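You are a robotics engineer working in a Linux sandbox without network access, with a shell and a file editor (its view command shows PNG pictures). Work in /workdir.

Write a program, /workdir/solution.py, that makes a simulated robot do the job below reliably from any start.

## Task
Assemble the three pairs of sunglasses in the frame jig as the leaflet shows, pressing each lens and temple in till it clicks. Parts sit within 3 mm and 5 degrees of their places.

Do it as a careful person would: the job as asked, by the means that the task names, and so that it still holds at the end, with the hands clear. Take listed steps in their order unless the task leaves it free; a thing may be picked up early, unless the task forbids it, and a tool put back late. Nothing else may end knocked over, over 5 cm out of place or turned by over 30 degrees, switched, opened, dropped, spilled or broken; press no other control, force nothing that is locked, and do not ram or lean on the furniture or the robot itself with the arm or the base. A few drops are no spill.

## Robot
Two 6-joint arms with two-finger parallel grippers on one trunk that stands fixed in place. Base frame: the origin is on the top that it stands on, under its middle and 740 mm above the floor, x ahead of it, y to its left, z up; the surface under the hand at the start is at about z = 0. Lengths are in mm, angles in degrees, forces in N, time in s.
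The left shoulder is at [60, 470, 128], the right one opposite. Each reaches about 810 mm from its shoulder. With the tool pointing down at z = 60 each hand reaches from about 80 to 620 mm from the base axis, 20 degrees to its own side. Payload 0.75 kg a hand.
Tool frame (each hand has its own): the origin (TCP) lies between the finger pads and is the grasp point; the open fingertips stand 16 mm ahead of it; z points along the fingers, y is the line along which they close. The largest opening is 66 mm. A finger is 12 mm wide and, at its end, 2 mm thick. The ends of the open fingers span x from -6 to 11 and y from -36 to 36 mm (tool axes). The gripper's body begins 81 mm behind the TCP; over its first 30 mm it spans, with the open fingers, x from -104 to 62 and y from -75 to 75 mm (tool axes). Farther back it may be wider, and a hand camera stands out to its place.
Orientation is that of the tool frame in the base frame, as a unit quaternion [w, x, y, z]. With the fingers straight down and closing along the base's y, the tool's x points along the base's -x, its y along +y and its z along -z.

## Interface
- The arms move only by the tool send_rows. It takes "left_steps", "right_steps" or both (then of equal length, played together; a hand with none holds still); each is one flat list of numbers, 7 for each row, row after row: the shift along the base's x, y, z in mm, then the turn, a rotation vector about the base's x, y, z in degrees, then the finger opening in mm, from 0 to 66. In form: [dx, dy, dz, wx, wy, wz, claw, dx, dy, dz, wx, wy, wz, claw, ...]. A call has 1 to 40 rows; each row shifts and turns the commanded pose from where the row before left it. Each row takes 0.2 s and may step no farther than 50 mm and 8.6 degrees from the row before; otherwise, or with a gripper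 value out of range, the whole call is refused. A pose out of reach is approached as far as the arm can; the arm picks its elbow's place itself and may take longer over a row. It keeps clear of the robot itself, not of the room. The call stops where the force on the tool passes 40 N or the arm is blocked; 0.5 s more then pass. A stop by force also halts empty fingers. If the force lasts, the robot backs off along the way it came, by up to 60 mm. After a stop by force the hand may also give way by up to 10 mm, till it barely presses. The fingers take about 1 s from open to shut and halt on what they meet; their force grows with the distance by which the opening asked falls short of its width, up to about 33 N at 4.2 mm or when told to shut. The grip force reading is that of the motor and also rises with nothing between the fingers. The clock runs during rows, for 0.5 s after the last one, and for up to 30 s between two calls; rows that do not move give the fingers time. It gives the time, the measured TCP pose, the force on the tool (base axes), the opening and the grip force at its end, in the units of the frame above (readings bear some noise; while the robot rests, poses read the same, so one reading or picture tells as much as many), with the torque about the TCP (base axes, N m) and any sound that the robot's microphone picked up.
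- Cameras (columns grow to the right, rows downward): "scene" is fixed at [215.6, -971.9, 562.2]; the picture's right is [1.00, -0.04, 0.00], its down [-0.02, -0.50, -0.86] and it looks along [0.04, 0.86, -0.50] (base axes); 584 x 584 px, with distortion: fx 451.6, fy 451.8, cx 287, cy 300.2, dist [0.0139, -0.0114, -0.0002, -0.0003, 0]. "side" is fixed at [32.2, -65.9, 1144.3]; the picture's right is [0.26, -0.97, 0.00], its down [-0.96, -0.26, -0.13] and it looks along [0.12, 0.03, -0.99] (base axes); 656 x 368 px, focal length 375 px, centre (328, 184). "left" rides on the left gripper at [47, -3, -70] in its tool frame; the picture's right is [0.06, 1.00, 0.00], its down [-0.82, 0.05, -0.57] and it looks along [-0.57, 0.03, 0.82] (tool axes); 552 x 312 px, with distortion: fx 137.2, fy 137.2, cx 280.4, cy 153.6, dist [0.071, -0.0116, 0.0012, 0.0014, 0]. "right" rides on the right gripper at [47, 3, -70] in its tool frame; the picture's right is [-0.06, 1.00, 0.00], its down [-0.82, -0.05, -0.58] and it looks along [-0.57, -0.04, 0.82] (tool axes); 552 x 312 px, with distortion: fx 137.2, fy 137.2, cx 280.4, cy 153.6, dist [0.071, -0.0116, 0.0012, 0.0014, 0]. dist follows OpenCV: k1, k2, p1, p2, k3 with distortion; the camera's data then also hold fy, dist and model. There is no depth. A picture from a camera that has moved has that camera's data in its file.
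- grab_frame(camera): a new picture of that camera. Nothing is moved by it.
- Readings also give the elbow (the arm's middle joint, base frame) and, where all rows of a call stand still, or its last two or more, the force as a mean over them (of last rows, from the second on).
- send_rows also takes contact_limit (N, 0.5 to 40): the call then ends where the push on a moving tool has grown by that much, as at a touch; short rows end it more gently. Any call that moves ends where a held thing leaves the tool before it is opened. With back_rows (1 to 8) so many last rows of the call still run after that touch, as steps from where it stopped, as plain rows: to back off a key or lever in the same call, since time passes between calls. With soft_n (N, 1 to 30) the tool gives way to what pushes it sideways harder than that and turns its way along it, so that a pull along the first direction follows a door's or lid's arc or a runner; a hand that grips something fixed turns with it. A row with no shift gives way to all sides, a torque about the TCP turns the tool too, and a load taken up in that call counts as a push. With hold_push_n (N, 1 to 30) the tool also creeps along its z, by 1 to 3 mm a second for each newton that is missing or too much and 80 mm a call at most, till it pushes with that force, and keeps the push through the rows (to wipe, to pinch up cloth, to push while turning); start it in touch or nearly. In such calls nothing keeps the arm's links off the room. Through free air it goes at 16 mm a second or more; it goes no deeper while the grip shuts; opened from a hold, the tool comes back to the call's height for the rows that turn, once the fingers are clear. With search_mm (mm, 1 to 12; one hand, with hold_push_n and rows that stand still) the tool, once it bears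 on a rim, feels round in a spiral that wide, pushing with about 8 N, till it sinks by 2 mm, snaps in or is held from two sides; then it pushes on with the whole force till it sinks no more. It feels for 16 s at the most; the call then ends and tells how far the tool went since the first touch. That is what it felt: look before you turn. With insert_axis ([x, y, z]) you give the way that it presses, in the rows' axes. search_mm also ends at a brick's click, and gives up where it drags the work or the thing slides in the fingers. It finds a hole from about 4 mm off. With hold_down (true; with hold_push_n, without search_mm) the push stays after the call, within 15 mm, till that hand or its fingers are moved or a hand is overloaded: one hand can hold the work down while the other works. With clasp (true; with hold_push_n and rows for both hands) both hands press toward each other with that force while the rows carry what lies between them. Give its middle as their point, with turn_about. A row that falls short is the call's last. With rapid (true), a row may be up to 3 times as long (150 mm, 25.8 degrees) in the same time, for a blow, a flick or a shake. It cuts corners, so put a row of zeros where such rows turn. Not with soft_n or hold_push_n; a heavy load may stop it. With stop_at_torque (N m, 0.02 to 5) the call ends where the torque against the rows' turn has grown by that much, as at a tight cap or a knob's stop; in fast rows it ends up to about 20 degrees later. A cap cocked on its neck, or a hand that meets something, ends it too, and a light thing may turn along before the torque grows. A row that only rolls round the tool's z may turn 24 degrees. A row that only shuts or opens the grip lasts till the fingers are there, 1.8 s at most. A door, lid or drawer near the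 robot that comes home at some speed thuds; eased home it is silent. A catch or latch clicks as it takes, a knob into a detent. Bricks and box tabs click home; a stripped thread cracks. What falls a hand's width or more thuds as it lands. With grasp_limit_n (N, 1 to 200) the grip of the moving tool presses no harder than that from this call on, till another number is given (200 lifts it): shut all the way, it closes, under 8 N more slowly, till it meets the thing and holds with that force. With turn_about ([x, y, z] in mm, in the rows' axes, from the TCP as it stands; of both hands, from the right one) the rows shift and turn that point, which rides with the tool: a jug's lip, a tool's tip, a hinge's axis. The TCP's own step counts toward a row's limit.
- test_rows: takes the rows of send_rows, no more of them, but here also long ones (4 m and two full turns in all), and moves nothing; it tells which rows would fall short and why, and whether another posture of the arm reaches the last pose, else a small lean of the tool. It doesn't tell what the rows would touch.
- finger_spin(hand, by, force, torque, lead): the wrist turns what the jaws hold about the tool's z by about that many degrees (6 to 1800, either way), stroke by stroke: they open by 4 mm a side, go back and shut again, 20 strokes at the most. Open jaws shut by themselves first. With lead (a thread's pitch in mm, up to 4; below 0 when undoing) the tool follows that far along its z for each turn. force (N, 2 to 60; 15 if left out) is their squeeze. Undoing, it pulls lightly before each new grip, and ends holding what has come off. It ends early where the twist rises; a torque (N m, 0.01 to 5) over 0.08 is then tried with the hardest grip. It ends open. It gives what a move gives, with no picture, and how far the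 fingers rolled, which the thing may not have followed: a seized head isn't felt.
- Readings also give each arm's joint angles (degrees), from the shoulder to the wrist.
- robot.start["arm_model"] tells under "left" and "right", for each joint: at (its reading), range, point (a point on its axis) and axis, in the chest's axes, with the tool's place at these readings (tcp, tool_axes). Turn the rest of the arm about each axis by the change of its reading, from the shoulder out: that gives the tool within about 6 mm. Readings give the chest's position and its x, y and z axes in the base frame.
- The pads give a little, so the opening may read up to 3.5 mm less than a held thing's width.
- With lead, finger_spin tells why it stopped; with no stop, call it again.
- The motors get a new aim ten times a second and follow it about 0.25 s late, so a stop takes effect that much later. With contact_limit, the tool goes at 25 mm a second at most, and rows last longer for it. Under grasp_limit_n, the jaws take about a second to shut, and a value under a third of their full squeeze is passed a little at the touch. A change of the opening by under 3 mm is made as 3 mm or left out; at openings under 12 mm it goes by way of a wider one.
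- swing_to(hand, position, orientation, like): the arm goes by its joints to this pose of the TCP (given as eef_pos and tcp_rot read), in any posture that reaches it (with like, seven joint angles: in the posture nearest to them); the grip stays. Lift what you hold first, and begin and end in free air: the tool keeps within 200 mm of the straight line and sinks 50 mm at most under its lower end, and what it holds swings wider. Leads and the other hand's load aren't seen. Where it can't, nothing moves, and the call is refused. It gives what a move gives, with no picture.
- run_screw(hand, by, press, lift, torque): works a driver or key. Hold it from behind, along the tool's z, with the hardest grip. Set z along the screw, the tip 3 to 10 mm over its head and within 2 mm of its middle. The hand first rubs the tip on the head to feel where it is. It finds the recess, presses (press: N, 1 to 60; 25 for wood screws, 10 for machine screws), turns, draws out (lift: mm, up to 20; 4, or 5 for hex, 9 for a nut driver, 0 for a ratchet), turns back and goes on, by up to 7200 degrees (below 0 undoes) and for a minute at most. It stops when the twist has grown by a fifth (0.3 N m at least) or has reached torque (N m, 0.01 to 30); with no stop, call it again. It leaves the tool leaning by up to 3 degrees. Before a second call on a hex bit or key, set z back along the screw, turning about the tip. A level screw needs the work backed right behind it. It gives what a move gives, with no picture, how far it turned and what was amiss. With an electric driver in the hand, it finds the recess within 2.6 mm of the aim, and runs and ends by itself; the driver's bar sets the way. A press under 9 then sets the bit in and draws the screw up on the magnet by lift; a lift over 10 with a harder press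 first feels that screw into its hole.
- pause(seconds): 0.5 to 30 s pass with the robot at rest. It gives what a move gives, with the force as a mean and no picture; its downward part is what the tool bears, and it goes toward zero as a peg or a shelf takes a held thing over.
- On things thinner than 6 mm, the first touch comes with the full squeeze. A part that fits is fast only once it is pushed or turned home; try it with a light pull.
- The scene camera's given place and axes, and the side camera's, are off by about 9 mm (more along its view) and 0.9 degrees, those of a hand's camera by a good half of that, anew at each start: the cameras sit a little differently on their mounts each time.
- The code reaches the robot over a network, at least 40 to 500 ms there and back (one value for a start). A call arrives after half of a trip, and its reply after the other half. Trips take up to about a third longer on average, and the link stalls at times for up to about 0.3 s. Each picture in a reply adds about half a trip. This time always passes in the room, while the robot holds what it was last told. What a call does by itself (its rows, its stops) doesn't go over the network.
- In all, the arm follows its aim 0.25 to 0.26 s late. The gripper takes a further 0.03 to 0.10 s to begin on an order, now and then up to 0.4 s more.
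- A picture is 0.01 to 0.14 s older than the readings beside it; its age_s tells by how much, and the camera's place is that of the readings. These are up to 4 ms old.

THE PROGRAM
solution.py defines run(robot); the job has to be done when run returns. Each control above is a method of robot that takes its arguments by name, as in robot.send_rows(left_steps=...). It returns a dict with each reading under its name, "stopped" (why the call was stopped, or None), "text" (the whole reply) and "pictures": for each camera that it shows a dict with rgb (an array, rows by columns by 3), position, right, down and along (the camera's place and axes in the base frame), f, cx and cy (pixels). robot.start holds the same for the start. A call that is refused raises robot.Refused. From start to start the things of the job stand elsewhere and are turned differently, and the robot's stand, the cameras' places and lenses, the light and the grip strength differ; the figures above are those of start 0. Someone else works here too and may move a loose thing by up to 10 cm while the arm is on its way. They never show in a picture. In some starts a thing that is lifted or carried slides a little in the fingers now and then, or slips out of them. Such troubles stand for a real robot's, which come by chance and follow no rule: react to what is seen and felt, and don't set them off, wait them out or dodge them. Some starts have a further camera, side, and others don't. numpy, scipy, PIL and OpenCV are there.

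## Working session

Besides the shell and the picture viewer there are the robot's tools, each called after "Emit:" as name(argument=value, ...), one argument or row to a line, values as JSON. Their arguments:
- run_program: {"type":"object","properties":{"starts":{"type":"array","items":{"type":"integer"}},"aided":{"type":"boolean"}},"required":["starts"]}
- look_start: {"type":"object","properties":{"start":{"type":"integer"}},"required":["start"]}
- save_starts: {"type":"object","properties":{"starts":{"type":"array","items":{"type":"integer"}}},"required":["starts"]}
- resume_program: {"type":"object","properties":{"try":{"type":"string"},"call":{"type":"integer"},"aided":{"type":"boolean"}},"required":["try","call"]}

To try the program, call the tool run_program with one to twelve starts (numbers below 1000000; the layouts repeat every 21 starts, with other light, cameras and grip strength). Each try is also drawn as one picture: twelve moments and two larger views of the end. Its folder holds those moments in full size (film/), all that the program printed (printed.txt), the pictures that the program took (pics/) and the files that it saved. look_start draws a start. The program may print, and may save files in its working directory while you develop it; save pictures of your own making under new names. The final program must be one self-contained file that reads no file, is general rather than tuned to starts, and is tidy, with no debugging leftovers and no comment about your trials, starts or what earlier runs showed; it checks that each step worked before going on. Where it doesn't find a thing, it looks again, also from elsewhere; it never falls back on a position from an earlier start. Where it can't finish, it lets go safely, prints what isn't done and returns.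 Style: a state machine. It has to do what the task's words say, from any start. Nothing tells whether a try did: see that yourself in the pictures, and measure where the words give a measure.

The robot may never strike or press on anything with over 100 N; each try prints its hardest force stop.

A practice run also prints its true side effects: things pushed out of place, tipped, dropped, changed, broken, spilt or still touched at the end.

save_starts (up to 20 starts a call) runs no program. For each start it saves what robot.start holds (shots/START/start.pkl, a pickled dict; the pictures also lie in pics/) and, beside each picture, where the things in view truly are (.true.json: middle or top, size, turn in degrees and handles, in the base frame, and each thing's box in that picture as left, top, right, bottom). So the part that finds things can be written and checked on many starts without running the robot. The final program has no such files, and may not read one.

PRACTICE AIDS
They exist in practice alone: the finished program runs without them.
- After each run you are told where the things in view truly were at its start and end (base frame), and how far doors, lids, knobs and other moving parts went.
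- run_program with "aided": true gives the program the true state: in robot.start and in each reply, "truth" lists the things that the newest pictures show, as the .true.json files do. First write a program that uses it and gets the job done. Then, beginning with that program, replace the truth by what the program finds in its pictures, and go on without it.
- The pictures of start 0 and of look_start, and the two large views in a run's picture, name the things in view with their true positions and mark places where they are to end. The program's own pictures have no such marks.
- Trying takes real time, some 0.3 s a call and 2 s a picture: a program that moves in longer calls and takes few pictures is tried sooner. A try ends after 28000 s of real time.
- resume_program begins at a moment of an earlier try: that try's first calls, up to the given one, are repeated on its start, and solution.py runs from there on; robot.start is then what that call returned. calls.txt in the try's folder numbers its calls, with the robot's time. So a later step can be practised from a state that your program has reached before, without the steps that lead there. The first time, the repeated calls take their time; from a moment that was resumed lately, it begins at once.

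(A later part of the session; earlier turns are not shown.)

```bash
cd /workdir && cat src/j_job.py
```

```text
# ---------------------------------------------------------------- the job, as a state machine

PLACES = ([("front", colour, 0) for colour in STATIONS]
          + [(kind, colour, side) for kind in ("lens", "temple") for side in (1, -1) for colour in STATIONS])
FRAME_REDNESS = {"red": 1.7, "brown": 0.98, "black": 0.57}
REDNESS = {"front": FRAME_REDNESS, "temple": FRAME_REDNESS, "lens": {"red": 0.52, "brown": 1.15, "black": 0.1}}
LIKELY, SURE = {"front": 0.3, "lens": 0.3, "temple": 0.33}, {"front": 0.5, "lens": 0.4, "temple": 0.5}
MOST_TRIES, MOST_SETBACKS = 8, 45


def name(place):
    kind, colour, side = place
    return f"the {colour} pair's {['', 'left ', 'right '][side]}{kind}"


def station(colour):
    return shift(STATIONS[colour], 0, JIG_TOP)


def identify(parts, places):
    """Gives the places of one kind to the parts whose colour and hand suit them best."""
    misfit = np.array([[abs(part.redness - REDNESS[kind][colour]) for kind, colour, _ in places] for part in parts])
    merit = np.array([[side * part.leftness + part.quality for *_, side in places] for part in parts])
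    owners = {}
    for row, column in zip(*linear_sum_assignment(np.reshape(5 * misfit - merit, (len(parts), len(places))))):
        part, (_, colour, side) = parts[row], places[column]
        if misfit[row, column] < 0.4:
            owners[places[column]], part.colour = part, colour
            if side == -part.side:
                part.pose = twin(part).pose
                part.set_side(side)
    return owners


class Job:
    """Each state is a method that does one step, checks it, and returns the next state."""

    def __init__(self, robot):
        self.robot, self.room = robot, Room([Arm(robot, "left"), Arm(robot, "right")])
        self.filled, self.tries = {}, dict.fromkeys(PLACES, 0)
        self.uncalibrated, self.searches, self.setbacks = list(self.room.arms), 0, 0
        self.place = self.part = self.move = None

    def run(self, state):
        while state is not None:
            print(state.__name__.upper(), 't', self.robot.t, 'cpu', time.process_time())  # dev
            try:
                state = state()
            except (Setback, self.robot.Refused) as setback:
                print('SETBACK', setback, traceback.format_exc().split('\n')[-6:-4])  # dev
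                self.setbacks += 1
                state = self.recover if self.setbacks < MOST_SETBACKS else self.finish

    # ------------------------------------------------------------ getting to know the workplace

    def prepare(self):
        """Raises both hands and calibrates each arm on the jig."""
        room = self.room
        for arm in room.arms:
            arm.anchor()
            if arm.pose[2, 3] < 200:
                arm.travel([arm.reach(raised(arm.pose, 200 - arm.pose[2, 3]))])
        while self.uncalibrated:
            arm = self.uncalibrated[0]
            room.park(arm.other)
            calibrate(room, arm)
            self.uncalibrated.pop(0)
            if self.uncalibrated:
                arm.other.mount = arm.mount
        return self.search

    def search(self):
        """Looks over the whole workplace, each time from other directions, for the parts that are still missing."""
        room, shots = self.room, []
        self.searches += 1
        for arm in room.arms[::-1]:
            room.park(arm.other)
            shots += survey(room, arm, (70, 0, 35, -35)[self.searches % 4])
        print('survey', [shot.n for shot in shots])  # dev
        room.fixtures.update(find_fixtures(shots))
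        shots, floor = screened(shots, room.fixtures), room.relief()
        if not room.parts and "tray" in room.fixtures:
            room.parts = [Part("lens", room.fixtures["tray"][0] @ shift(x, y, POST_TOP), int(np.sign(y))) for x, y, _ in POSTS]
        for kind, side in (("front", -1), ("lens", 1), ("lens", -1), ("temple", -1), ("temple", -1)):
            have = [part for part in room.parts if part.kind == kind and part.colour != "none" and (kind != "lens" or part.side == side)]
            lacking = (6 if kind == "temple" else 3) - len(have)
            if lacking > 0:
                found = spot(Part(kind, None, side), without(shots, room.parts), floor, AROUND_TRAY if kind == "lens" else WORKPLACE)
                room.parts += [part for part in found[:lacking] if part.quality > LIKELY[kind] and overlap(part, room.parts) < 0.8]
                print('   spotted', kind, [(round(part.quality, 2), *part.middle.round().tolist()) for part in found[:lacking + 1]])  # dev
        return self.choose

    def inspect(self):
        """Looks at a part from close by and from several sides; looks around if it is not where it was."""
        room, part = self.room, self.part
        part.looks += 1
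        arm = room.arms[0 if part.middle[1] > (20 if part.kind == "front" else 120) else 1]
        room.park(arm.other)
        arm.claw = OPEN
        shots = close_ups(room, arm, part.points, *{"front": (130, 3), "lens": (125, 2), "temple": (115, 4)}[part.kind])
        others = [other for other in room.parts if other is not part and (other.known or other.quality > SURE[other.kind])]
        shots, floor, before = without(screened(shots, room.fixtures), others), room.relief(), part.points
        part.quality = 0
        if shots:
            examine(part, shots, floor)
        print('   inspect', part, [shot.n for shot in shots], part.quality, part.middle, 'moved', norm(part.points - before).max())  # dev
        if shots and part.quality < SURE[part.kind]:
            area = [(middle - 170, middle + 170) for middle in part.middle[:2]]
            rivals = [found for found in spot(part, shots, floor, area, 4) if overlap(found, others) < 0.8]
            if rivals and rivals[0].quality > max(part.quality + 0.05, LIKELY[part.kind]):
                part.pose, part.quality = rivals[0].pose, rivals[0].quality
                print('   instead', part.quality, part.middle)  # dev
        settled = norm(part.middle - before.mean(0)) < 25
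        if part.quality > (SURE if part.looks < 2 else LIKELY)[part.kind] and (settled or part.looks > 2):
            part.known, part.redness = True, redness(part, shots)
            part.leftness += {"front": 0, "lens": part.side}[part.kind] if part.kind != "temple" else leftness(part, shots)
            print('   known', part.redness, part.leftness, part.face)  # dev
        elif part.quality < LIKELY[part.kind] - 0.08 or part.looks > 2:
            room.parts.remove(part)
        return self.choose

    # ------------------------------------------------------------ deciding

    def goal(self, place):
        """Where a part is brought before it is pressed home, and the front that takes it."""
        kind, colour, side = place
        if kind == "front":
            return station(colour), None
        front = self.filled["front", colour, 0]
        return front.pose @ (shift(0, side * EYE_CENTRE, RIM_TOP) if kind == "lens" else shift(*SOCKET_MOUTH * [1, side, 1])), front

    def open_places(self):
        """The places of the leaflet's current step that are still to be filled."""
        places = [place for place in PLACES if place not in self.filled and self.tries[place] < MOST_TRIES
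                  and (place[0] == "front" or ("front", place[1], 0) in self.filled)]
        return [place for place in places if place[0] == places[0][0]]

    def choose(self):
        """Picks the next thing to do."""
        snapshot(self.robot, self)  # dev
        room = self.room
        self.place, self.move = None, None
        unknown = [part for part in room.loose if not part.known]
        if unknown:
            self.part = max(unknown, key=lambda part: (part.kind == "front", part.kind == "lens", part.quality))
            return self.inspect
        places = self.open_places()
        if not places:
            return self.finish
        kind = places[0][0]
        parts = [part for part in room.loose if part.kind == kind]
        for part in parts:
            part.colour = "none"
        owners = identify(parts, [place for place in PLACES if place[0] == kind and place not in self.filled])
        for place, part in owners.items():
            if kind == "front" and place in places and is_seated(part.pose, station(place[1])):
                return self.fill(place, part)
        if kind == "front":
            places.sort(key=lambda place: len(lying_over(carry(station(place[1]), front_spine()),
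                                                         [part for part in room.loose if part is not owners.get(place)], 13, -FAR)))
        elif kind == "temple":
            places.sort(key=lambda place: place not in owners or owners[place].face == WORKING_FACE)
        self.place = places[0]
        if self.place not in owners:
            self.tries[self.place] += 2
            return self.search
        self.part = owners[self.place]
        return self.plan

    def plan(self):
        """Finds a grip for the chosen part; if there is none, or others are in the way, something is set aside first."""
        room, part = self.room, self.part
        if part.kind == "temple" and part.face != WORKING_FACE:
            move = best_move(room, part, "turn over")
        else:
            move = best_move(room, part, "assemble", *self.goal(self.place))
        move = move or best_move(room, part, "set aside")
        self.tries[self.place] += 1
        if move is None:
            part.known = False
            raise Setback(f"{name(self.place)} cannot be gripped")
        self.move = first_move(room, move)
        print('   for', name(self.place), ':', self.move.purpose, self.move.part, self.move.part.middle, self.move.arm.side, 'cost', self.move.cost, 'open', self.move.grip.opening, self.move.grip.held[:3, 3], self.move.grip.held[:3, 2], [str(b) for b in self.move.blockers])  # dev
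        return self.pick

    def fill(self, place, part):
        self.filled[place], part.done, part.known = part, True, True
        print('DONE', name(place))  # dev
        return self.choose

    # ------------------------------------------------------------ taking and laying down

    def pick(self):
        """Looks at the part once more from right above, takes it, and lifts it."""
        room, move = self.room, self.move
        part, arm, grip = move.part, move.arm, move.grip
        room.park(arm.other)
        arm.claw = grip.opening
        room.go(arm, backed(part.pose @ grip.taking, 28))
        shots = without(screened([arm.look()], room.fixtures), [other for other in room.parts if other is not part])
        found = fit_part(part, shots, part.pose, information(1.5, 1.5, 1, 1, 1, 1))
        print('   hover', shots[0].n, found.score, found.count, difference(found.pose, part.pose))  # dev
        if found.score < 0.5 and part.looks < 3:
            part.known = False
            raise Setback(f"a {part.kind} is no longer where it was")
        part.pose, part.known, part.looks = found.pose, False, 0
        tool = part.pose @ grip.taking
        tips, play = carry(tool, finger_skin(grip.opening)), (grip.opening - grip.width) / 6.5
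        if (tips[:, 2] - room.relief()(tips)).min() < 2.5:
            arm.descend(backed(tool, 9), PADS, play)
            arm.glide(tool, 4, np.array([0, 0, -2.5]))
        else:
            arm.lower(tool, PADS, 9, play)
        print('   down', carry(arm.pose, PADS) - carry(tool, PADS), (tips[:, 2] - room.relief()(tips)).min())  # dev
        arm.set_claw(0, 7)
        print('   shut', arm.opening)  # dev
        if abs(arm.opening - grip.width) > 2.3:
            self.let_go(arm, grip.opening)
            raise Setback(f"the fingers did not get hold of a {part.kind}")
        arm.load, arm.grip = part, grip.held @ shift(*(inverse(tool) @ arm.pose)[:3, 3] * [1, 0, 1])
        for pose in way_up(room, arm):
            arm.glide(pose, 8)
        self.check_load(arm, False)
        return {"set aside": self.set_down, "turn over": self.hand_over}.get(
            move.purpose, {"front": self.seat, "lens": self.lay_in, "temple": self.plug_in}[part.kind])

    def check_load(self, arm, settled=True):
        if arm.opening < EMPTY:
            raise Setback(f"a {arm.load.kind} has slipped from the fingers")
        return measure_load(self.room, arm, settled)

    @staticmethod
    def let_go(arm, opening, retreat=None):
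        """Opens the fingers where they are and draws them away, upwards unless a shift of the tool is given."""
        arm.relax()
        if arm.load is not None:
            arm.load.pose, arm.load = arm.pose @ inverse(arm.grip), None
        arm.set_claw(opening, 4)
        arm.glide(backed(arm.pose, 28) if retreat is None else arm.pose @ retreat, 8)

    def set_down(self):
        """Lays the held part on a bare place of the mat."""
        room = self.room
        arm = next(arm for arm in room.arms if arm.load is not None)
        part, pose = arm.load, free_place(room, arm)
        print('   place', pose[:3, 3], heading(pose[:3, 2]))  # dev
        room.go(arm, raised(pose @ arm.grip, 30))
        self.check_load(arm)
        arm.glide(raised(pose @ arm.grip, 8))
        arm.glide(pose @ arm.grip, 4, np.array([0, 0, -1.5]))
        self.let_go(arm, arm.opening + 10)
        part.pose = pose
        return self.choose

    def hand_over(self):
        """Turns a temple over by passing it, upright, to the other hand."""
        room, giver = self.room, self.move.arm
        temple, taker = giver.load, giver.other
        pose, grip = meeting(room, giver)
        print('   meeting', pose[:3, 3], heading(pose[:3, 0]))  # dev
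        room.go(giver, pose @ giver.grip)
        self.check_load(giver)
        tool, taker.claw = temple.pose @ grip, 36
        room.go(taker, tool @ shift(z=-50))
        taker.look()  # dev
        taker.glide(tool)
        taker.look()  # dev
        taker.set_claw(0, 7)
        print('   taken', taker.opening, difference(taker.pose, tool))  # dev
        if not EMPTY < taker.opening < 9:
            self.let_go(taker, 36, shift(z=-50))
            raise Setback("the other hand did not get hold of the temple")
        taker.load, taker.grip = temple, inverse(temple.pose) @ taker.pose
        self.let_go(giver, 26, shift(z=-45))
        room.park(giver)
        return self.set_down

    # ------------------------------------------------------------ assembling

    def seat(self):
        """Lowers a front into its station; whether it sits there is seen when it is inspected next."""
        room, arm = self.room, self.move.arm
        front, goal = arm.load, station(arm.load.colour)
        room.go(arm, raised(goal @ arm.grip, 30))
        shot, = without([self.check_load(arm)], room.parts, 2)
        jig = fit(lambda at, reach: JIG.observe(shot, at, reach), np.eye(4), information(1.5, 1.5, 1.5, 0.3, 0.3, 0.3), (2, 1, 0.7))
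        print('   jig', jig.score, jig.count, difference(jig.pose, np.eye(4)))  # dev
        tool, middle = jig.pose @ goal @ arm.grip, inverse(arm.grip)[:3, 3]
        arm.lower(raised(tool, 8), middle, 6, 1.2)
        arm.glide(tool, 3, np.array([0, 0, -4.0]))
        print('   seat', difference(arm.pose @ inverse(arm.grip), jig.pose @ goal))  # dev
        self.let_go(arm, arm.opening + 10)
        front.pose = goal
        return self.choose

    def lay_in(self):
        """Lays a lens on the rim of its eye."""
        room, arm = self.room, self.move.arm
        lens, (goal, front) = arm.load, self.goal(self.place)
        room.go(arm, raised(goal @ arm.grip, 30))
        goal = register(room, self.check_load(arm), front) @ goal
        tool, middle = goal @ arm.grip, inverse(arm.grip)[:3, 3]
        tool = raised(tool, max(goal[2, 3] - carry(tool, finger_skin(arm.opening))[:, 2].min(), 0))
        arm.clicked = False
        arm.lower(raised(tool, 1), middle, 8, 0.8)
        print('   laid', difference(arm.pose @ inverse(arm.grip), goal))  # dev
        self.let_go(arm, arm.opening + 8)
        lens.pose = raised(goal, -1)
        return self.press

    def press(self):
        """Presses the middle of a lens with the shut fingers till it clicks."""
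        arm, lens = self.move.arm, self.move.part
        arm.look()  # dev
        tilt = -np.degrees(np.arcsin(arm.pose[2, 0]))
        tool = pinch(carry(lens.pose, (-1, 0, LENS_THICKNESS)), heading(-arm.pose[:3, 0]), tilt, True)
        arm.set_claw(0, 5)
        arm.descend(raised(tool, 6), PADS, 2.5)
        arm.glide(raised(tool, -2), 3)
        for force in arm.pressing(4):
            print('   F', force, carry(arm.pose, PADS) - lens.pose[:3, 3], arm.reply[arm.side + '_force'], arm.clicked)  # dev
        arm.relax()
        arm.glide(raised(arm.pose, 30), 8)
        if not arm.clicked:
            raise Setback("the lens did not click")
        goal, front = self.goal(self.place)
        lens.pose = raised(goal, LENS_SEAT - RIM_TOP)
        front.model = Model(front.model.pieces + [carry(inverse(front.pose) @ lens.pose, lens.model.pieces[0])])
        return self.fill(self.place, lens)

    def plug_in(self):
        """Steers a temple's plug into its socket under both cameras' eyes and pushes it till it clicks."""
        room, arm = self.room, self.move.arm
        temple, (socket, front) = arm.load, self.goal(self.place)
        room.go(arm, raised(socket @ arm.grip, 30))
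        mouth = register(room, self.check_load(arm), front) @ socket
        arm.other.claw, arm.clicked = OPEN, False
        watch = watch_point(room, arm.other, mouth)
        if watch is not None:
            room.go(arm.other, watch)
        for _ in range(8):
            tip = inverse(arm.grip)[:3, 3]
            arm.descend(raised(mouth @ arm.grip, 12), tip)
            arm.sink(tip, mouth[:3, 3] + [0, 0, 7])
            mouth = measure_plug(room, arm, front, watch is not None) @ socket
            if self.find_socket(arm, mouth) and self.push_home(arm, mouth):
                self.let_go(arm, 20, shift(z=-40))
                temple.pose = raised(socket, -PLUG_LENGTH)
                return self.fill(self.place, temple)
            arm.glide(raised(arm.pose, 9), 3)
            arm.glide(raised(mouth @ arm.grip, 28))
            self.check_load(arm)
        raise Setback("the temple did not click")

    @staticmethod
    def find_socket(arm, mouth):
        """Brings the plug to the socket's mouth, a little short of it as a push slides it on; tells whether it got there."""
        tip, miss, aim = inverse(arm.grip)[:3, 3], difference(mouth, arm.load.pose), mouth[:3, 3] + [-0.1, -0.3, 0]
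        print('   over', miss)  # dev
        if norm(miss[:2]) > 2.5 or norm(miss[3:5]) > 2.5 or abs(miss[5]) > 4:
            return False
        miss = arm.sink(tip, aim + [0, 0, 1.2])
        print('   mouth', miss)  # dev
        if norm(miss[:2]) > 0.8:
            return False
        for _ in range(3):
            miss = aim - carry(arm.pose, tip)
            if miss[2] < 2:
                arm.inch(tip, np.r_[miss[:2] * (miss[2] < -0.3), -1.5], (1, 1, 0.6), False)
                print('   in', carry(arm.pose, tip) - mouth[:3, 3])  # dev
        return True

    @staticmethod
    def push_home(arm, mouth):
        """Pushes lightly till the plug has sunk in, and only then hard; tells whether it clicked."""
        for force in arm.pressing(3):
            depth = mouth[2, 3] - (arm.pose @ inverse(arm.grip))[2, 3]
            print('   F', force, difference(arm.pose @ inverse(arm.grip), mouth), arm.reply[arm.side + '_force'], arm.opening, arm.clicked)  # dev
            if force >= 6 and depth < 2.7:
                break
        arm.relax()
        return arm.clicked

    # ------------------------------------------------------------ setbacks and the end

    def recover(self):
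        """Gets clear, notes what has been dropped, and lays down what is still held."""
        if self.uncalibrated:
            return self.prepare
        room = self.room
        for arm in room.arms:
            arm.set_claw(arm.claw)
            if arm.load is not None and arm.opening < EMPTY:
                part, arm.load = arm.load, None
                part.pose = fallen(part, arm.pose @ inverse(arm.grip), room.relief())
            if room.gauge(arm)(arm.body(arm.q)).min() < 10:
                arm.glide(raised(arm.pose, 20), 8)
        holders = [arm for arm in room.arms if arm.load is not None]
        if holders:
            room.park(holders[0].other)
            return self.set_down
        return self.choose if self.searches else self.search

    def finish(self):
        """Takes the hands away and tells what is not done."""
        for arm in self.room.arms:
            try:
                self.room.park(arm)
            except (Setback, self.robot.Refused):
                print(f"The {arm.side} hand could not be taken away.")
        missing = [name(place) for place in PLACES if place not in self.filled]
        print("Not done: " + ", ".join(missing) + "." if missing else "All three pairs are assembled.")


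def is_seated(pose, goal):
    miss = difference(pose, goal)
    print('   seated?', miss) if norm(miss[:2]) < 10 else None  # dev
    return norm(miss[:2]) < 2.5 and miss[2] < 1.8 and norm(miss[3:]) < 2.5


def fallen(part, pose, floor):
    """A guess at where a part lies that has fallen from a pose."""
    middle = carry(pose, part.spine).mean(0)
    rest = rz(heading(pose[:3, 2])) @ lying(part.side, WORKING_FACE) if part.kind == "temple" else rz(heading(pose[:3, 0]))
    return shift(*middle[:2], floor(middle)) @ rest


def run(robot):
    job = Job(robot)
    job.run(job.prepare)
```

Emit:
run_program(
  starts=[15,7],
  aided=true,
)

```text
start 15: the program ran to its end; ended at 1395 s after 837 calls; force stops 0; side effects: none; picture: runs/037_start15/film.png
truly, at the start (base frame, mm): black sunglass front middle [334.0, -17.0, 18.0], turned -97.0 degrees; brown sunglass front middle [332.0, 335.0, 19.0], turned 139.0 degrees; red sunglass front middle [157.0, 144.0, 10.0], turned -150.0 degrees; green left-hand lens middle [430.0, -143.0, 25.0], turned -90.0 degrees; green right-hand lens middle [430.0, -217.0, 25.0], turned -90.0 degrees; orange left-hand lens middle [278.0, -143.0, 25.0], turned -90.0 degrees; orange right-hand lens middle [278.0, -217.0, 25.0], turned -90.0 degrees; grey left-hand lens middle [354.0, -143.0, 25.0], turned -90.0 degrees; grey right-hand lens middle [354.0, -217.0, 25.0], turned -90.0 degrees; black left-hand plug-in temple middle [140.0, -217.0, 4.0], turned -158.0 degrees; black right-hand plug-in temple middle [383.0, -302.0, 38.0], turned 9.0 degrees; brown left-hand plug-in temple middle [531.0, -286.0, 4.0], turned -61.0 degrees; brown right-hand plug-in temple middle [462.0, -460.0, 3.0],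 turned 100.0 degrees; red left-hand plug-in temple middle [203.0, -41.0, 4.0], turned -48.0 degrees; red right-hand plug-in temple middle [507.0, -415.0, 3.0], turned 66.0 degrees; lens rest middle [355.0, -180.0, 12.0], turned -90.0 degrees
truly, at the end (base frame, mm): black sunglass front middle [275.0, 20.0, 18.0], turned -90.0 degrees; brown sunglass front middle [356.0, 19.0, 18.0], turned -90.0 degrees; red sunglass front middle [435.0, 20.0, 18.0], turned -90.0 degrees; green left-hand lens middle [274.0, 54.0, 15.0], turned -90.0 degrees; green right-hand lens middle [275.0, -15.0, 15.0], turned -90.0 degrees; orange left-hand lens middle [354.0, 54.0, 15.0], turned -90.0 degrees; orange right-hand lens middle [355.0, -15.0, 15.0], turned -90.0 degrees; grey left-hand lens middle [434.0, 55.0, 15.0], turned -90.0 degrees; grey right-hand lens middle [434.0, -15.0, 15.0], turned -90.0 degrees; black left-hand plug-in temple middle [270.0, 80.0, 92.0], turned -91.0 degrees; black right-hand plug-in temple middle [270.0, -41.0, 92.0], turned -88.0 degrees; brown left-hand plug-in temple middle [350.0, 80.0, 92.0], turned -91.0 degrees; brown right-hand plug-in temple middle [351.0, -40.0, 92.0], turned -91.0 degrees; red left-hand plug-in temple middle [430.0, 81.0, 92.0], turned -92.0 degrees; red right-hand plug-in temple middle [430.0, -40.0, 92.0], turned -89.0 degrees; temple holder middle [375.0, -322.0, 17.0], turned -90.0 degrees
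filled 15 setbacks 2 t 1394.8

start 7: the program ran to its end; ended at 1822 s after 951 calls; force stops 0; side effects: none; picture: runs/037_start7/film.png
truly, at the start (base frame, mm): black sunglass front middle [320.0, 26.0, 18.0], turned 41.0 degrees; brown sunglass front middle [430.0, 201.0, 24.0], turned 114.0 degrees; red sunglass front middle [208.0, 217.0, 15.0], turned -30.0 degrees; green left-hand lens middle [419.0, -127.0, 25.0], turned -90.0 degrees; green right-hand lens middle [419.0, -201.0, 25.0], turned -90.0 degrees; orange left-hand lens middle [267.0, -127.0, 25.0], turned -90.0 degrees; orange right-hand lens middle [267.0, -201.0, 25.0], turned -90.0 degrees; grey left-hand lens middle [343.0, -127.0, 25.0], turned -90.0 degrees; grey right-hand lens middle [343.0, -201.0, 25.0], turned -90.0 degrees; black left-hand plug-in temple middle [515.0, -259.0, 4.0], turned 166.0 degrees; black right-hand plug-in temple middle [436.0, -417.0, 3.0], turned 38.0 degrees; brown left-hand plug-in temple middle [195.0, -76.0, 8.0], turned -58.0 degrees; brown right-hand plug-in temple middle [541.0, -322.0, 4.0], turned 177.0 degrees; red left-hand plug-in temple middle [212.0, -417.0, 4.0], turned -175.0 degrees; red right-hand plug-in temple middle [113.0, -227.0, 3.0], turned 2.0 degrees; temple holder middle [375.0, -322.0, 17.0], turned -90.0 degrees
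truly, at the end (base frame, mm): black sunglass front middle [276.0, 20.0, 18.0], turned -90.0 degrees; brown sunglass front middle [355.0, 20.0, 18.0], turned -90.0 degrees; red sunglass front middle [435.0, 20.0, 18.0], turned -90.0 degrees; green left-hand lens middle [275.0, 55.0, 15.0], turned -90.0 degrees; green right-hand lens middle [275.0, -15.0, 15.0], turned -90.0 degrees; orange left-hand lens middle [354.0, 55.0, 15.0], turned -90.0 degrees; orange right-hand lens middle [355.0, -15.0, 15.0], turned -90.0 degrees; grey left-hand lens middle [434.0, 54.0, 15.0], turned -90.0 degrees; grey right-hand lens middle [434.0, -15.0, 15.0], turned -90.0 degrees; black left-hand plug-in temple middle [271.0, 80.0, 92.0], turned -90.0 degrees; black right-hand plug-in temple middle [271.0, -40.0, 92.0], turned -90.0 degrees; brown left-hand plug-in temple middle [350.0, 81.0, 92.0], turned -93.0 degrees; brown right-hand plug-in temple middle [351.0, -40.0, 92.0], turned -89.0 degrees; red left-hand plug-in temple middle [430.0, 80.0, 92.0], turned -90.0 degrees; red right-hand plug-in temple middle [430.0, -41.0, 92.0], turned -89.0 degrees; temple holder middle [375.0, -322.0, 17.0], turned -90.0 degrees
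filled 15 setbacks 1 t 1821.8
```

View /workdir/runs/037_start15/film.png

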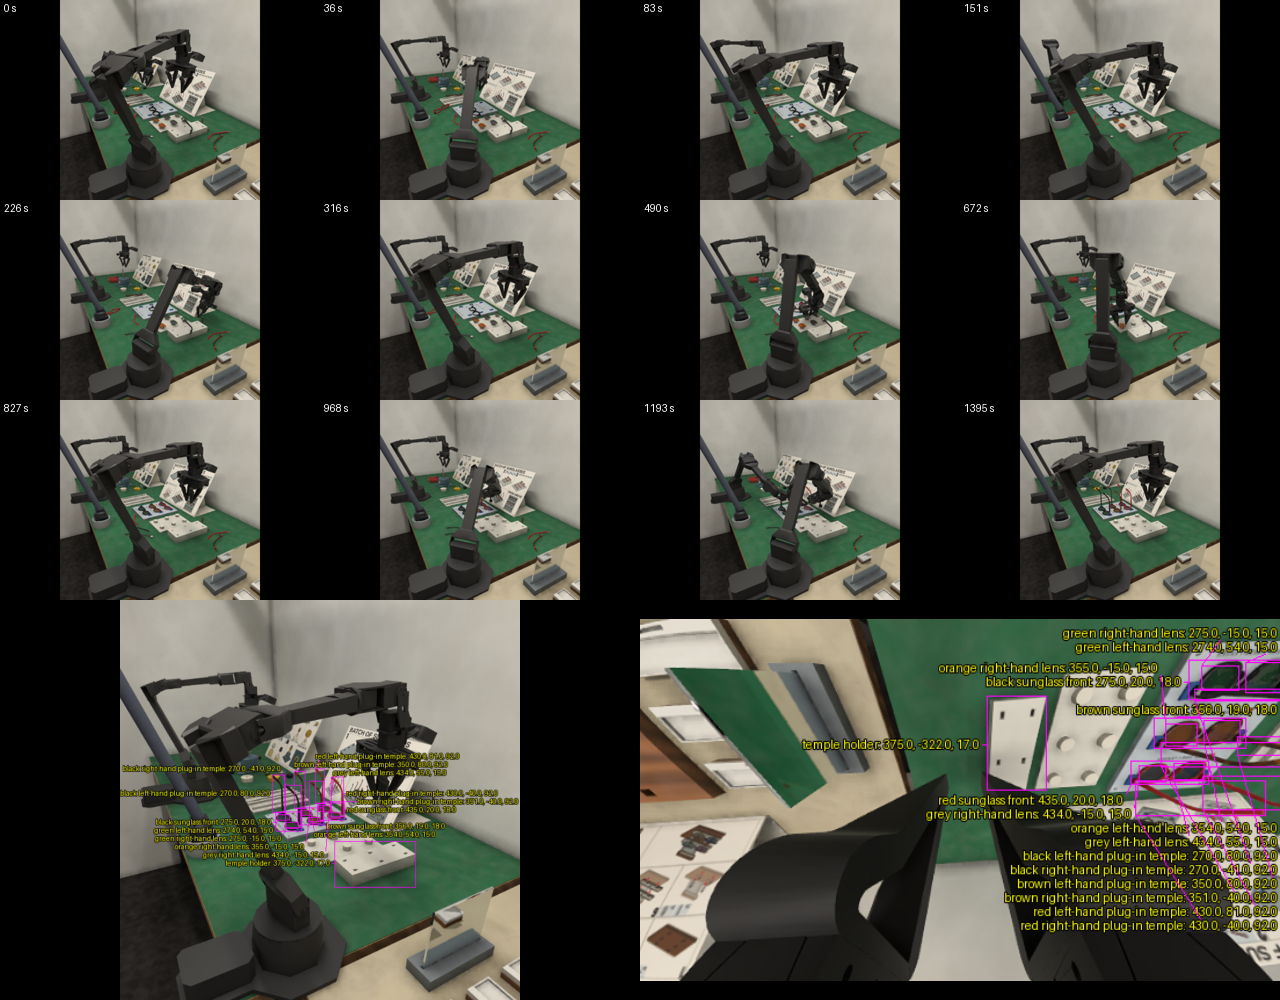

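```bash
cd /workdir && cp -r src src_v10 && for s in 15 7; do echo == $s; grep -E "SETBACK|DONE|for the" runs/037_start$s/dev.txt | cut -c1-150; grep -c "   over" runs/037_start$s/dev.txt; done
```

```text
== 15
[168]    for the red pair's front : assemble red front -1 [-272.65  109.61    3.62] left cost 0.0 open 58.0 [-0.4 38.1 16.9] [ 0.  0. -1.] []
[196] DONE the red pair's front
[196]    for the black pair's front : assemble black front -1 [-21.31 -37.26  14.73] left cost 0.74 open 58.0 [-0.4 38.1 16.9] [ 0.  0. -1.] []
[224] DONE the black pair's front
[224]    for the brown pair's front : assemble brown front -1 [-24.6  313.62  15.39] left cost 0.0 open 58.0 [-0.4 38.1 16.9] [ 0.  0. -1.] []
[260] DONE the brown pair's front
[260]    for the red pair's left lens : assemble red lens 1 [  -0.2  -163.22   24.04] right cost 2.27 open 46.2 [-1.2  -2.27 17.82] [ 0.    0.56 -0.83
[294] DONE the red pair's left lens
[294]    for the brown pair's left lens : assemble brown lens 1 [ -76.63 -163.23   24.66] right cost 1.15 open 46.2 [-1.2  -5.32 15.82] [-0.    0.21 -
[325] DONE the brown pair's left lens
[325]    for the black pair's left lens : assemble black lens 1 [  75.36 -163.15   24.7 ] right cost 0.8 open 46.2 [-1.2   1.72 17.32] [ 0.    0.21 -0
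[360] DONE the black pair's left lens
[360]    for the red pair's right lens : assemble red lens -1 [  -0.25 -237.09   25.74] right cost 0.8 open 46.2 [-1.2   1.72 17.32] [ 0.    0.21 -0.9
[392] DONE the red pair's right lens
[392]    for the brown pair's right lens : assemble brown lens -1 [ -76.91 -237.29   24.26] right cost 0.0 open 46.2 [-1.2  3.6 15.9] [ 0.  0. -1.] []
[425] DONE the brown pair's right lens
[425]    for the black pair's right lens : assemble black lens -1 [  75.24 -236.95   25.09] right cost 0.0 open 46.2 [-1.2  3.6 15.9] [ 0.  0. -1.] []
[456] DONE the black pair's right lens
[456]    for the black pair's right temple : turn over black temple -1 [  39.22 -322.37   36.45] right cost 0.0 open 22.16 [-0.   13.7  46.57] [ 0.   
[498]    for the red pair's left temple : assemble red temple 1 [-163.45  -53.71    2.45] right cost 0.4 open 22.16 [ -0.   -14.47  44.92] [ 0.    0.9
[507] SETBACK the front is not seen in its seat ['    mouth = register(room, self.check_load(arm), front) @ socket', '            ~~~~~~~~^^^^^^^^^^^^
[524]    for the red pair's left temple : assemble red temple 1 [-185.51 -101.22    2.78] right cost 0.0 open 22.16 [ -0.   -13.7   46.57] [ 0.    0.8
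[569] DONE the red pair's left temple
[569]    for the brown pair's left temple : assemble brown temple 1 [ 167.85 -296.9     2.37] right cost 0.4 open 22.16 [ -0.   -14.47  44.92] [ 0.   
[580] SETBACK the front is not seen in its seat ['    mouth = register(room, self.check_load(arm), front) @ socket', '            ~~~~~~~~^^^^^^^^^^^^
[597]    for the brown pair's left temple : assemble brown temple 1 [-186.4  -100.61    2.49] right cost 0.0 open 22.16 [ -0.   -13.7   46.57] [ 0.   
[630] DONE the brown pair's left temple
[630]    for the black pair's left temple : assemble black temple 1 [-205.35 -230.77    3.01] right cost 0.0 open 22.16 [ -0.   -13.7   46.57] [ 0.   
[668] DONE the black pair's left temple
[668]    for the red pair's right temple : assemble red temple -1 [ 156.03 -424.79    2.92] right cost 0.0 open 22.16 [ -0.   -13.37  46.57] [ 0.    0
[729] DONE the red pair's right temple
[729]    for the brown pair's right temple : assemble brown temple -1 [ 104.49 -468.51    3.28] right cost 0.7 open 22.16 [ -0.   -14.14  44.92] [ 0. 
[766] DONE the brown pair's right temple
[766]    for the black pair's right temple : assemble black temple -1 [-184.02 -177.7     3.18] right cost 0.0 open 22.16 [ -0.   -13.37  46.57] [ 0. 
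[833] DONE the black pair's right temple
11
== 7
[162]    for the red pair's front : assemble red front -1 [-147.29  198.16   12.19] left cost 0.0 open 58.0 [-0.4 38.1 16.9] [ 0.  0. -1.] []
[188] DONE the red pair's front
[188]    for the black pair's front : assemble black front -1 [-37.56   7.06  15.  ] left cost 0.68 open 58.0 [-0.4 38.1 16.9] [ 0.  0. -1.] []
[216] DONE the black pair's front
[216]    for the brown pair's front : assemble brown front -1 [ 72.9  180.48  20.33] left cost 0.0 open 58.0 [-0.4 38.1 16.9] [ 0.  0. -1.] []
[250] DONE the brown pair's front
[250]    for the red pair's left lens : assemble red lens 1 [ -11.51 -146.95   24.58] right cost 2.27 open 46.2 [-1.2  -2.27 17.82] [ 0.    0.56 -0.83
[294] DONE the red pair's left lens
[294]    for the brown pair's left lens : assemble brown lens 1 [ -87.69 -147.36   24.87] right cost 0.9 open 46.2 [-1.2   1.72 17.32] [ 0.    0.21 -0
[330] DONE the brown pair's left lens
[330]    for the black pair's left lens : assemble black lens 1 [  64.02 -147.     25.1 ] right cost 0.34 open 46.2 [-1.2 -3.6 15.9] [ 0. -0. -1.] []
[363] DONE the black pair's left lens
[363]    for the red pair's right lens : assemble red lens -1 [ -11.33 -221.19   26.37] right cost 0.8 open 46.2 [-1.2   1.72 17.32] [ 0.    0.21 -0.9
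[405] DONE the red pair's right lens
[405]    for the brown pair's right lens : assemble brown lens -1 [ -87.68 -220.63   23.87] right cost 0.0 open 46.2 [-1.2  3.6 15.9] [ 0.  0. -1.] []
[444] DONE the brown pair's right lens
[444]    for the black pair's right lens : assemble black lens -1 [  63.83 -221.52   24.59] right cost 0.0 open 46.2 [-1.2  3.6 15.9] [ 0.  0. -1.] []
[486] DONE the black pair's right lens
[486]    for the red pair's left temple : set aside red temple 1 [-132.11 -434.12    3.35] right cost 4.39 open 22.16 [ -0.   -17.26  32.01] [0.   0.9
[508]    for the red pair's left temple : assemble red temple 1 [-185.05 -173.59    3.14] right cost 0.0 open 22.16 [ -0.   -13.7   46.57] [ 0.    0.8
[543] DONE the red pair's left temple
[543]    for the brown pair's left temple : assemble brown temple 1 [-168.88 -105.01    4.98] right cost 0.0 open 22.16 [ -0.   -13.7   46.57] [ 0.   
[593] DONE the brown pair's left temple
[593]    for the black pair's left temple : set aside black temple 1 [ 171.87 -279.82    3.87] right cost 2.0 open 19.58 [ -0.47 -20.23  92.06] [-0.07
[617]    for the black pair's left temple : assemble black temple 1 [-188.14 -150.02    2.89] right cost 0.0 open 22.16 [ -0.   -13.7   46.57] [ 0.   
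[650] DONE the black pair's left temple
[650]    for the red pair's right temple : assemble red temple -1 [-231.3  -245.16    1.96] right cost 0.0 open 22.16 [ -0.   -13.37  46.57] [ 0.    0
[687] DONE the red pair's right temple
[687]    for the brown pair's right temple : assemble brown temple -1 [ 177.5  -338.99    1.35] right cost 0.0 open 22.16 [ -0.   -13.37  46.57] [ 0. 
[736] DONE the brown pair's right temple
[736]    for the black pair's right temple : assemble black temple -1 [  89.99 -430.23    2.78] right cost 0.0 open 22.16 [ -0.   -13.37  46.57] [ 0. 
[896] SETBACK the temple did not click ['  File "solution.py", line 1707, in run', '    state = state()']
[915]    for the black pair's right temple : assemble black temple -1 [-165.44 -149.6     3.07] right cost 0.0 open 22.16 [ -0.   -13.37  46.57] [ 0. 
[947] DONE the black pair's right temple
16
```

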